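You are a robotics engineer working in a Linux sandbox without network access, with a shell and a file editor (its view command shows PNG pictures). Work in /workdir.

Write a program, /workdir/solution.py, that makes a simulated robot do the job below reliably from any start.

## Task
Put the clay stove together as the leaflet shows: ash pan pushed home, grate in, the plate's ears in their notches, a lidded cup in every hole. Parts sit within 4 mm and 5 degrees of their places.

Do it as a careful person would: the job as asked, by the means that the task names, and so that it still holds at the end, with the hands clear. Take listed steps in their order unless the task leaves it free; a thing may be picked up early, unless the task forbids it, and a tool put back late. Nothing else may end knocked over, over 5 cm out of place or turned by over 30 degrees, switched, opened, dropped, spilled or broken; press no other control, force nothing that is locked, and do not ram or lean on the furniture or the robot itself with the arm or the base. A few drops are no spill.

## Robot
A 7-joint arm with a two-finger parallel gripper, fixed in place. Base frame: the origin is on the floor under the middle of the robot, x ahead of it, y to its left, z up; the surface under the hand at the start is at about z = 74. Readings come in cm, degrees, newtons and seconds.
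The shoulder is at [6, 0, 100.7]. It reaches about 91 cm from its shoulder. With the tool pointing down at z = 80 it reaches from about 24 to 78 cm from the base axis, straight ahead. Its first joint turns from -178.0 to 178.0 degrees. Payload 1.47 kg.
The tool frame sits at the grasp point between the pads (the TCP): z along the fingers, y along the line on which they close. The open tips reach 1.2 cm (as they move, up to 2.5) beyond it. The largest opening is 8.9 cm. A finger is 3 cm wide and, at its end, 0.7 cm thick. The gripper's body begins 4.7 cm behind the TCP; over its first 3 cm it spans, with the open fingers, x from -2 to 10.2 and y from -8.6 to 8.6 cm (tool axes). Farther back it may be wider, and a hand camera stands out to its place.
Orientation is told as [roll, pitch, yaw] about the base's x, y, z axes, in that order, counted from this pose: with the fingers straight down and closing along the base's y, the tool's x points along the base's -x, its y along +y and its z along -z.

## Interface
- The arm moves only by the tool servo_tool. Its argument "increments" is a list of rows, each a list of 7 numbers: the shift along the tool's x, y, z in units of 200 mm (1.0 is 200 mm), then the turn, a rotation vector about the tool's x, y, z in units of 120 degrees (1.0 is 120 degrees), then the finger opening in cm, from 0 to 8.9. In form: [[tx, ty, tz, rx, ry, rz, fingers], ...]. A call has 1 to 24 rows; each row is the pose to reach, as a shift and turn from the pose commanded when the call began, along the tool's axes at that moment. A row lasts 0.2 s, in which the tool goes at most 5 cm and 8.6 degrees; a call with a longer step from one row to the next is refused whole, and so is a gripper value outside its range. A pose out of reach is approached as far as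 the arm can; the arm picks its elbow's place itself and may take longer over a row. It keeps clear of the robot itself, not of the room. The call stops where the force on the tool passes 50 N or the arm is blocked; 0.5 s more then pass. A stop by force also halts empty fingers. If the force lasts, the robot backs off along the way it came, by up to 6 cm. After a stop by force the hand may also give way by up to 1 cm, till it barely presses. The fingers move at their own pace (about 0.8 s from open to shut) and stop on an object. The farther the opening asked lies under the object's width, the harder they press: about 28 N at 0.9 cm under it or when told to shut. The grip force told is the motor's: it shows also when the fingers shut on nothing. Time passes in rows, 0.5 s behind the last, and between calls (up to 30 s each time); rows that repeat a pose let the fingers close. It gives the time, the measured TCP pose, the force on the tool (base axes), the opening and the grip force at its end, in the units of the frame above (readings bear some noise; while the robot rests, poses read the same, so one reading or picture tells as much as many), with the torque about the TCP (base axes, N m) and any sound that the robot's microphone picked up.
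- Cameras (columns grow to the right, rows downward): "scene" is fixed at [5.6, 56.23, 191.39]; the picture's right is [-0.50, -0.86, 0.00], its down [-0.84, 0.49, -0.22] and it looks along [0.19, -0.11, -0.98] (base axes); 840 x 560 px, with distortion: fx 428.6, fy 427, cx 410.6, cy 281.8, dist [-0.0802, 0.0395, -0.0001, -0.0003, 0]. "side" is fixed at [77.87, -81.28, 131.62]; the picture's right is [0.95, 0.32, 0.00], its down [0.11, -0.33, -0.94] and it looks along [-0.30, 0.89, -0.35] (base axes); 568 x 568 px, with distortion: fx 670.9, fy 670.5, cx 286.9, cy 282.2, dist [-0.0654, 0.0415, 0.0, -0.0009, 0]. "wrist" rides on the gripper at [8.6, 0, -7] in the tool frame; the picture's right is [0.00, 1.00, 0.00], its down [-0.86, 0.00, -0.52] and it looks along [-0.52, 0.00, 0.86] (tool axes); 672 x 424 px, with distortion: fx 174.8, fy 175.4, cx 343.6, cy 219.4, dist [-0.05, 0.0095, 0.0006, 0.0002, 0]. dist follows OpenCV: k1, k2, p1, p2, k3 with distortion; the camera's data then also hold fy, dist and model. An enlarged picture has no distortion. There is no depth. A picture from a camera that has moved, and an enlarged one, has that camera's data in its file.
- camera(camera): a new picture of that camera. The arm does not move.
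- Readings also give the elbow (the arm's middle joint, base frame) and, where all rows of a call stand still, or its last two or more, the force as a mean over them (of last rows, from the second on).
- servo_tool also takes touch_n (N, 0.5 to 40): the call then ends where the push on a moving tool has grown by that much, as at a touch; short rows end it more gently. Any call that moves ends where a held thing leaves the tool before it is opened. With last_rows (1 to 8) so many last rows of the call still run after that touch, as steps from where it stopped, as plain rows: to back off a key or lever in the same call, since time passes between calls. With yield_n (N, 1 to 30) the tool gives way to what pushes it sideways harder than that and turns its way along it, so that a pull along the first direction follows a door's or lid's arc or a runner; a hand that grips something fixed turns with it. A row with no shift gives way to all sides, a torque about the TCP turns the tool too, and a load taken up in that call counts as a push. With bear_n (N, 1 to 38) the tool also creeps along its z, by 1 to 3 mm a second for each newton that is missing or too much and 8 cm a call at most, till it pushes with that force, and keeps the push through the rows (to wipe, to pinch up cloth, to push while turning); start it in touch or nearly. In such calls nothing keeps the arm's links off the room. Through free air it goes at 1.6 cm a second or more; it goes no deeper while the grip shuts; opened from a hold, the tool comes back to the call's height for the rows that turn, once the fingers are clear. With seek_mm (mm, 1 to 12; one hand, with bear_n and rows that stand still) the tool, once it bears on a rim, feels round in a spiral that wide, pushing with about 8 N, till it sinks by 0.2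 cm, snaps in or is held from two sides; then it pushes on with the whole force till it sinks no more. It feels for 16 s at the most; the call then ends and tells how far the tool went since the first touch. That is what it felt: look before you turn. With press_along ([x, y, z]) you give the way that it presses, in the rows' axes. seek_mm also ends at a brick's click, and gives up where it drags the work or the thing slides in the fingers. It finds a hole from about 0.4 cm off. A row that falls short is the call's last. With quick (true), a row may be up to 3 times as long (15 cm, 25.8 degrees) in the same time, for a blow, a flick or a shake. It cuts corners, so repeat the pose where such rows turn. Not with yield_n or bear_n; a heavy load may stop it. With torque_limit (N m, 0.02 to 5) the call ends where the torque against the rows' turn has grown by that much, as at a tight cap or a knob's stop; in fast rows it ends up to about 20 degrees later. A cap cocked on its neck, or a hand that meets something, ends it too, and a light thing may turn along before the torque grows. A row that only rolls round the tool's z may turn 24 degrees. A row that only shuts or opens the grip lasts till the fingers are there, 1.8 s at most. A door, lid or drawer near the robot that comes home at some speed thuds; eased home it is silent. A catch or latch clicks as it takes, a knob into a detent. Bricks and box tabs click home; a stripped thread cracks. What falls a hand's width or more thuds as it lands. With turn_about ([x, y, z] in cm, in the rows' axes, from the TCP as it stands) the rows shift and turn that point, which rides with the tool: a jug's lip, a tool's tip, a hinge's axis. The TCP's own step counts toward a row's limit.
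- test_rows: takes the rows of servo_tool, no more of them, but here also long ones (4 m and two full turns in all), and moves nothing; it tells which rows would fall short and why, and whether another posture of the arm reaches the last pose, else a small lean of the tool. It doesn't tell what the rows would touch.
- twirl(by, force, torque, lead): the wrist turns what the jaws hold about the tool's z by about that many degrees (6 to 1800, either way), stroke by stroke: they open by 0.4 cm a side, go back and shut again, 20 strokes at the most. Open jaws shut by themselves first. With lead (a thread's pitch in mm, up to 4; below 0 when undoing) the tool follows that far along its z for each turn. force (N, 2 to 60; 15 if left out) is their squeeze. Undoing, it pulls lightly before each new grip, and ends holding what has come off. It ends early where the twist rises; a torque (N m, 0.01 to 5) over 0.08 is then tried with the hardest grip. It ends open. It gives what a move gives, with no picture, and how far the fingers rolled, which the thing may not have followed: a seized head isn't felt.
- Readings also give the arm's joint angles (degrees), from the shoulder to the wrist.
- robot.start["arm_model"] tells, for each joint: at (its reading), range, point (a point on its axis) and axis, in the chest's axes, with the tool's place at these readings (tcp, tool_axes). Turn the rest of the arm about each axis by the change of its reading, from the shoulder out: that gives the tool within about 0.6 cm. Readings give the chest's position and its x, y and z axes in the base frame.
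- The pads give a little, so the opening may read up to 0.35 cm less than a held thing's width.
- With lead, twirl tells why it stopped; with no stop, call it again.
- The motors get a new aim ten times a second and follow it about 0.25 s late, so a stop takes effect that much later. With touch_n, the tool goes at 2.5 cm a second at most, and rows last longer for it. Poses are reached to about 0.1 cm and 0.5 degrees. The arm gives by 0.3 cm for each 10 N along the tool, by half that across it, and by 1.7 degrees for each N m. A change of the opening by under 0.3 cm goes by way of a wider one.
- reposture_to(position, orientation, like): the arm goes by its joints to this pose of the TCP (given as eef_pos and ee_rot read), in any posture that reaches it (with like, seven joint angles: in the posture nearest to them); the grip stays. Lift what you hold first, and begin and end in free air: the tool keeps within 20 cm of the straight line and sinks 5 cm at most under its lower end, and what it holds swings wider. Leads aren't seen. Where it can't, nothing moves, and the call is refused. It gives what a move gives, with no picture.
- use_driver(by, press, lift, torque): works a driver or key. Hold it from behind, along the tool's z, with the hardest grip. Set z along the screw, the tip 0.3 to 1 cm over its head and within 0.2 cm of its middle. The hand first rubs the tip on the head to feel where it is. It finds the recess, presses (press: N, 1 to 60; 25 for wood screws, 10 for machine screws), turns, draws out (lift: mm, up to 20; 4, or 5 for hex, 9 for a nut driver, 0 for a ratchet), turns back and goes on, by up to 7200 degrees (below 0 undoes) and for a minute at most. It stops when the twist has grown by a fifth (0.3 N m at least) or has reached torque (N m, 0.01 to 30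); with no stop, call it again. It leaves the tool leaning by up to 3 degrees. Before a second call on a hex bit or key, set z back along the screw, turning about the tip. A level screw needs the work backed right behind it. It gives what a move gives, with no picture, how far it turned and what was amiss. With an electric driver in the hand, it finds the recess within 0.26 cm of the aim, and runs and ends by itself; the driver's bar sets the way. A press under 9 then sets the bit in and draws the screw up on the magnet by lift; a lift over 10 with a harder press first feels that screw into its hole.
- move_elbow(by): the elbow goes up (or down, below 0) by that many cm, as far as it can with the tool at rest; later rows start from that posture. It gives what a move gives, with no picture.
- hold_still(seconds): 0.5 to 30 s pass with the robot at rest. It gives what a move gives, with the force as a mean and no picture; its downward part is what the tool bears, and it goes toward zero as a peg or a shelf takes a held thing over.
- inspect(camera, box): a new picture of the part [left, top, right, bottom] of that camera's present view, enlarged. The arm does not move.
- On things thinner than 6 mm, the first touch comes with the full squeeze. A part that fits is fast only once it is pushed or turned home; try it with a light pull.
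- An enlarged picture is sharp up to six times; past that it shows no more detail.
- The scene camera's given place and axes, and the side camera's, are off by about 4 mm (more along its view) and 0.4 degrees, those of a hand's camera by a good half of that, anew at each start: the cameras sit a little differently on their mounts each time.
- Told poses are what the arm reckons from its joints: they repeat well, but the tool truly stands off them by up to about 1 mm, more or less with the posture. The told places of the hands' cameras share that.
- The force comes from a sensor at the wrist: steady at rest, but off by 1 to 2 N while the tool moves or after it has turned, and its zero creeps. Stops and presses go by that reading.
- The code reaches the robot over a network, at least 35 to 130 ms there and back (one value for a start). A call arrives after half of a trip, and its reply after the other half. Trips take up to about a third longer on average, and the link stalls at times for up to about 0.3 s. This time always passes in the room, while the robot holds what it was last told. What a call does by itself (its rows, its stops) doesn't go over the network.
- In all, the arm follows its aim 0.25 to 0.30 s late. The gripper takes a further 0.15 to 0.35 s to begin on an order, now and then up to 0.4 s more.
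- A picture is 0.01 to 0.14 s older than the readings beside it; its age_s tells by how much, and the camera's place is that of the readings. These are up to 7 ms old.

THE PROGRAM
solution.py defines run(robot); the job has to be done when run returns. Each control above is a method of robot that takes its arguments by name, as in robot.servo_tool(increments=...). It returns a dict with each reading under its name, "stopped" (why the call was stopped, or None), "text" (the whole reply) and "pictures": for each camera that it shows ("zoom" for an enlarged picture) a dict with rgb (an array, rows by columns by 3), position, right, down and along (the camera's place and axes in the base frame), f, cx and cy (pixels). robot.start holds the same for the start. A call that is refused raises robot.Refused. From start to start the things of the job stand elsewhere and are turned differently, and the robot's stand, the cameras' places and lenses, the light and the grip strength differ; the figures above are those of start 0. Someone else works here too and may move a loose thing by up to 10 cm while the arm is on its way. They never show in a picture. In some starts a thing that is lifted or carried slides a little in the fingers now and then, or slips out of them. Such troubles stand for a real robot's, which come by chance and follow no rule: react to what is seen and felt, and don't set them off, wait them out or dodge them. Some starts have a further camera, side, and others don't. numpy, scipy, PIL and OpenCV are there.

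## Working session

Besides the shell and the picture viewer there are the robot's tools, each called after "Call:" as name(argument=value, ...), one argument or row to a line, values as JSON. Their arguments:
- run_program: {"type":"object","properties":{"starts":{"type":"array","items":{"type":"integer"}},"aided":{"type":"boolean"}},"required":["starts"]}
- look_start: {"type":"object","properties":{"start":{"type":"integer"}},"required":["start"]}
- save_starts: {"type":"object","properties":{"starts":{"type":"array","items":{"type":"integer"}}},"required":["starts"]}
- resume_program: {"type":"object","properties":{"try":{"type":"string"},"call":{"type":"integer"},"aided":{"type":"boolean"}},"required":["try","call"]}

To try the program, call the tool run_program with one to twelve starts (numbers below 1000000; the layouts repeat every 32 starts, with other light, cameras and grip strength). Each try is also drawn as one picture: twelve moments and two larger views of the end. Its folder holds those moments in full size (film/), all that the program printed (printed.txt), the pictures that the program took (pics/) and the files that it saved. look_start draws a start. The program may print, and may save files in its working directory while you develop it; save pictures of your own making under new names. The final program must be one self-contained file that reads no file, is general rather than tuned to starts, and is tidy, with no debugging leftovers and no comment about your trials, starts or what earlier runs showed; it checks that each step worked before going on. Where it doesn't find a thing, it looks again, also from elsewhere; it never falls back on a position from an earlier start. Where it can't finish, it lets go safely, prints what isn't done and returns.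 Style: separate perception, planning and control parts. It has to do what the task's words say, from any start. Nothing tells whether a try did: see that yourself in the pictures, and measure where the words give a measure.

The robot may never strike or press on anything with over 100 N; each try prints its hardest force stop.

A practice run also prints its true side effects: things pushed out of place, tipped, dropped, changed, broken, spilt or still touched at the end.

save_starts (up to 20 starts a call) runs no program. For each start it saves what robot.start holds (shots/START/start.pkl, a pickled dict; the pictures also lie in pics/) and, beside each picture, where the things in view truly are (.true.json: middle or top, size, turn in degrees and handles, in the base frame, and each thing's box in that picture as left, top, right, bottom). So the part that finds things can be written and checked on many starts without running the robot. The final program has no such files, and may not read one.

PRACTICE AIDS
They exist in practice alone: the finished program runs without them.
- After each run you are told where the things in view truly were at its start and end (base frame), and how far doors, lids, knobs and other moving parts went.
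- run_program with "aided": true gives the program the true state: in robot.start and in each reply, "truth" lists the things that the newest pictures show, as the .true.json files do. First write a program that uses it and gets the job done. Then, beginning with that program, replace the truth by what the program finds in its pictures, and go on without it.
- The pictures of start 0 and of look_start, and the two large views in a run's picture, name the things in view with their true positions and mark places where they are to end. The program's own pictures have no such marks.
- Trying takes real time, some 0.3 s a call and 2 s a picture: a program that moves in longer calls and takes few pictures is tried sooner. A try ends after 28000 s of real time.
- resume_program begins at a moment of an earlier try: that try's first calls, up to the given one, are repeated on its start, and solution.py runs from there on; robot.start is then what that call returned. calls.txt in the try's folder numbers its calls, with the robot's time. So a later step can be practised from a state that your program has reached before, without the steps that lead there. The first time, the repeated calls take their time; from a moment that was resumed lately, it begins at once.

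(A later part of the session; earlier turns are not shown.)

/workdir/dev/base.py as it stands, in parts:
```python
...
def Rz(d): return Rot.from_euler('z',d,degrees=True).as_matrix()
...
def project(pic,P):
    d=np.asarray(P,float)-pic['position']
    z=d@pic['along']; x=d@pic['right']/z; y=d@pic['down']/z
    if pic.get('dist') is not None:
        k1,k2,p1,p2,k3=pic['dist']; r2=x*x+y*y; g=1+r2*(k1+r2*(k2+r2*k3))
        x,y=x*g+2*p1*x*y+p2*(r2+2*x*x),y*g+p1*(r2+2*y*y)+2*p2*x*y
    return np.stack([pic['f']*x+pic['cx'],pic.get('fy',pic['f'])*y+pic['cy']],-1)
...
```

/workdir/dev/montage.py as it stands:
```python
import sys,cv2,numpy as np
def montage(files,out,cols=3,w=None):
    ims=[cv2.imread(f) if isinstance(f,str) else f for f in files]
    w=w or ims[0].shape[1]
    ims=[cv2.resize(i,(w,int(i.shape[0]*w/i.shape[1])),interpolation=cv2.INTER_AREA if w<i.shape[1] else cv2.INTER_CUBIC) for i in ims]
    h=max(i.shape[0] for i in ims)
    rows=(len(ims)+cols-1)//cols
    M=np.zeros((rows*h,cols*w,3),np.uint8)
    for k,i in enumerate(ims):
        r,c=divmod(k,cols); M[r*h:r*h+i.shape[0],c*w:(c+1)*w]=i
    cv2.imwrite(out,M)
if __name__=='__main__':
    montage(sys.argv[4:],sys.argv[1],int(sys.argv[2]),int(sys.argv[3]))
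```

View /workdir/view/m.jpg

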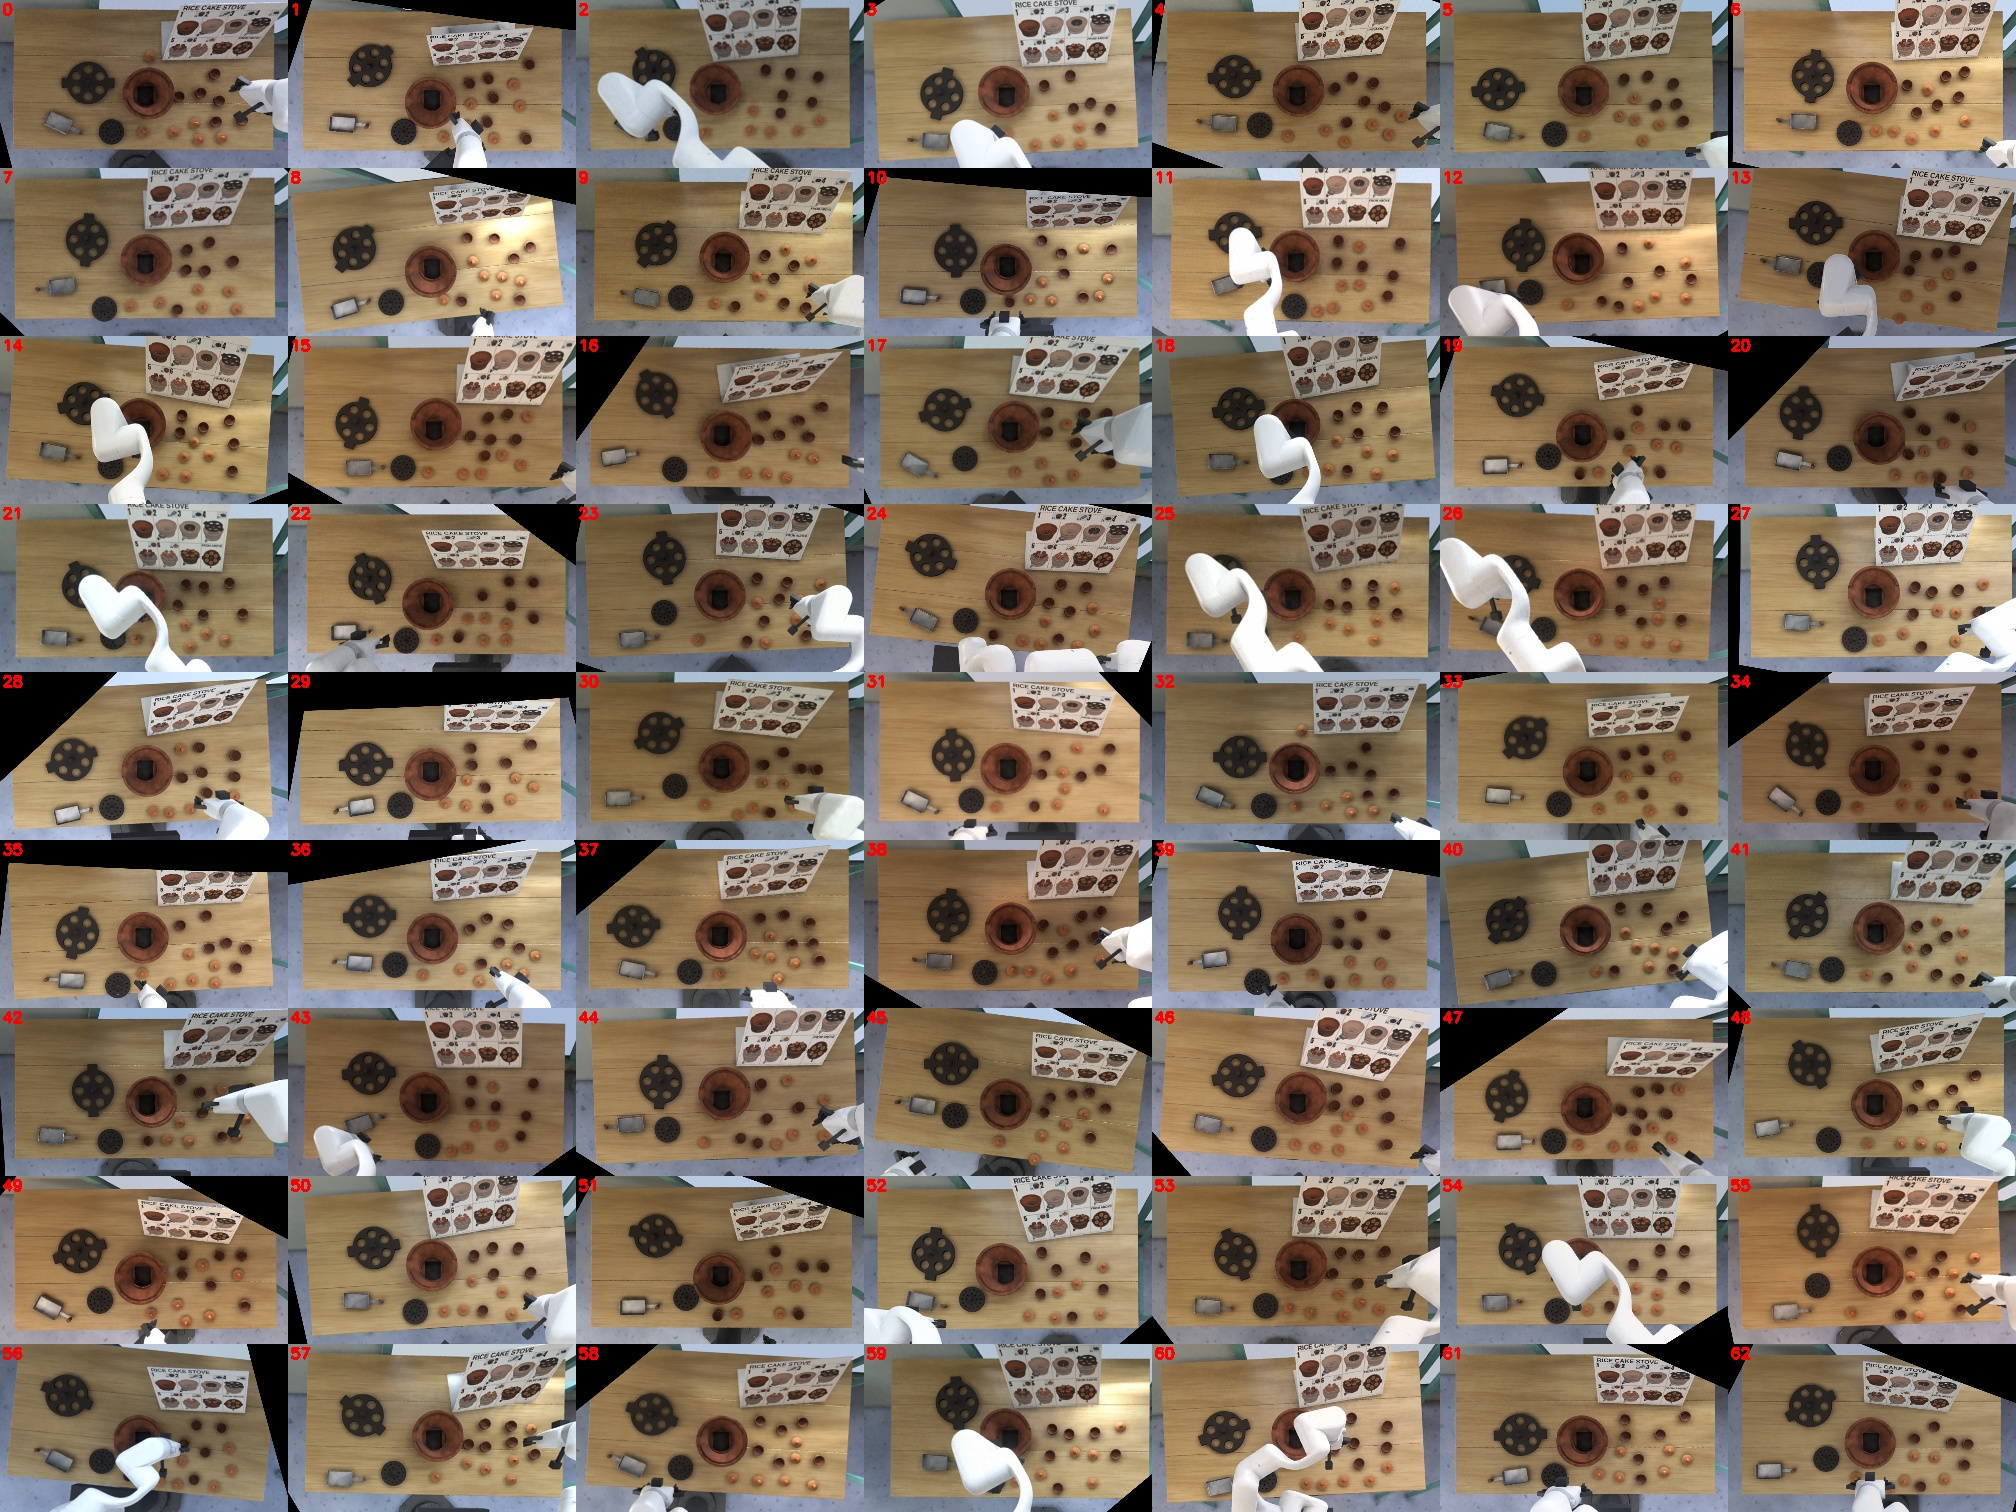

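```bash
cd /workdir; cat > dev/col.py <<'E'
import sys; sys.path.insert(0,'dev')
from base import *
from montage import montage
import glob
s=pickle.load(open(f'shots/5/start.pkl','rb')); pic=s['pictures']['scene']
def back(pic,uv,z):
    K=np.array([[pic['f'],0,pic['cx']],[0,pic['fy'],pic['cy']],[0,0,1]]); x=cv2.undistortPoints(np.array(uv,float)[:,None],K,pic['dist'])[:,0]
    d=x[:,:1]*pic['right']+x[:,1:]*pic['down']+pic['along']; return pic['position']+d*((z-pic['position'][2])/d[:,2:])
b=back(pic,[(407,209),(608,187)],74); print(b,np.linalg.norm(b[0]-b[1]))
for z in (92,95,98,101): t=back(pic,[(396,70),(629,49)],z); print(t.round(1).tolist(),np.linalg.norm(t[0]-t[1]),np.linalg.norm(t-b,axis=1))
ids=sorted(int(x.split('/')[1]) for x in glob.glob('shots/*'))
S={}; ims=[]
for i in ids:
    s=pickle.load(open(f'shots/{i}/start.pkl','rb')); T=json.load(open(f'shots/{i}/pics/000_scene.true.json'))['things']; pic=s['pictures']['scene']
    L=np.log(cv2.GaussianBlur(pic['rgb'].astype(np.float32),(0,0),.7)+8); F=np.dstack([L[...,0]-L[...,1],L[...,1]-L[...,2],L[...,1]])
    def samp(P):
        uv=project(pic,P).astype(np.float32); return cv2.remap(F,uv[...,0],uv[...,1],1)
    t=T[0]; u,v=np.meshgrid(np.arange(-60,60,.25),np.arange(30,-26,-.25)); G=samp(np.stack([u,v,0*u],-1)@Rz(t['yaw']).T+[*t['centre'][:2],74]); ref=np.median(G.reshape(-1,3),0)
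    S.setdefault('table',[]).append(ref)
    if i in (8,12,38,59,32,9): ims+= [np.dstack([np.clip(128+k*(G-ref)[...,c],0,255).astype(np.uint8)]*3) for c,k in ((0,400),(1,300),(2,90))]
    for o in T:
        r={'clay stove':9,'ash pan':2,'fire grate':4,'mould plate':3.5,'clay cake cup':1.5,'clay cup lid':1.6}[o['name']]; a=np.linspace(0,6.28,40)[None]
        c=np.array(o['centre'])+(Rz(o['yaw'])@[0,3.5,0] if o['name']=='ash pan' else 0)
        S.setdefault(o['name'],[]).append(np.median(samp(c+r*np.stack([np.cos(a),np.sin(a),0*a],-1))[0],0)-ref)
for k,v in S.items():
    v=np.array(v); v=v[(v[:,2]<.25)|(v[:,0]>-.05)|(k in('table','ash pan'))]
    print(k,len(v)); print(np.percentile(v,[0,1,5,50,95,99,100],axis=0).T.round(2))
montage(ims,'view/m.jpg',3)
E
python3 dev/col.py
```

```text
[[ 72.49464658  -0.45744037  74.        ]
 [ 76.91247902 -42.51334054  74.        ]] 42.28730285878278
[[93.3, 1.2, 92.0], [97.7, -43.7, 92.0]] 45.14884233498121 [27.54310344 27.54653607]
[[91.1, 1.2, 95.0], [95.4, -42.4, 95.0]] 43.80445993294704 [28.11741408 28.00655805]
[[89.0, 1.1, 98.0], [93.2, -41.1, 98.0]] 42.46007753091285 [29.15198782 29.01243084]
[[86.8, 1.1, 101.0], [90.9, -39.9, 101.0]] 41.11569512887866 [30.60017653 30.51021466]
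table 76
[[0.11 0.11 0.12 0.17 0.24 0.26 0.28]
 [0.23 0.24 0.24 0.3  0.38 0.39 0.39]
 [4.54 4.56 4.65 4.8  5.01 5.05 5.11]]
clay stove 75
[[ 0.07  0.18  0.28  0.32  0.34  0.35  0.35]
 [-0.27 -0.19 -0.07 -0.02  0.    0.02  0.02]
 [-0.86 -0.86 -0.83 -0.73 -0.58 -0.49 -0.47]]
ash pan 76
[[-0.19 -0.19 -0.18 -0.16 -0.14 -0.14 -0.13]
 [-0.34 -0.34 -0.33 -0.3  -0.25 -0.25 -0.25]
 [-0.23 -0.22 -0.15  0.07  0.42  0.5   0.6 ]]
fire grate 66
[[-0.13 -0.12 -0.11 -0.09 -0.07 -0.07 -0.07]
 [-0.31 -0.31 -0.3  -0.27 -0.24 -0.23 -0.22]
 [-1.09 -1.09 -1.07 -0.98 -0.89 -0.53  0.13]]
mould plate 72
[[-0.15 -0.14 -0.1  -0.08 -0.06 -0.05 -0.05]
 [-0.29 -0.29 -0.28 -0.26 -0.22 -0.2  -0.19]
 [-1.18 -1.18 -1.14 -1.06 -0.96 -0.61 -0.43]]
clay cake cup 450
[[-0.21  0.21  0.26  0.3   0.33  0.34  0.37]
 [-0.36 -0.13 -0.1  -0.05 -0.01  0.01  0.04]
 [-1.39 -1.33 -1.25 -1.04 -0.75 -0.55  0.2 ]]
clay cup lid 444
[[-0.17 -0.07  0.19  0.25  0.28  0.28  0.29]
 [-0.32 -0.24  0.05  0.11  0.14  0.17  0.18]
 [-0.67 -0.41 -0.35 -0.23  0.03  0.17  0.33]]
```

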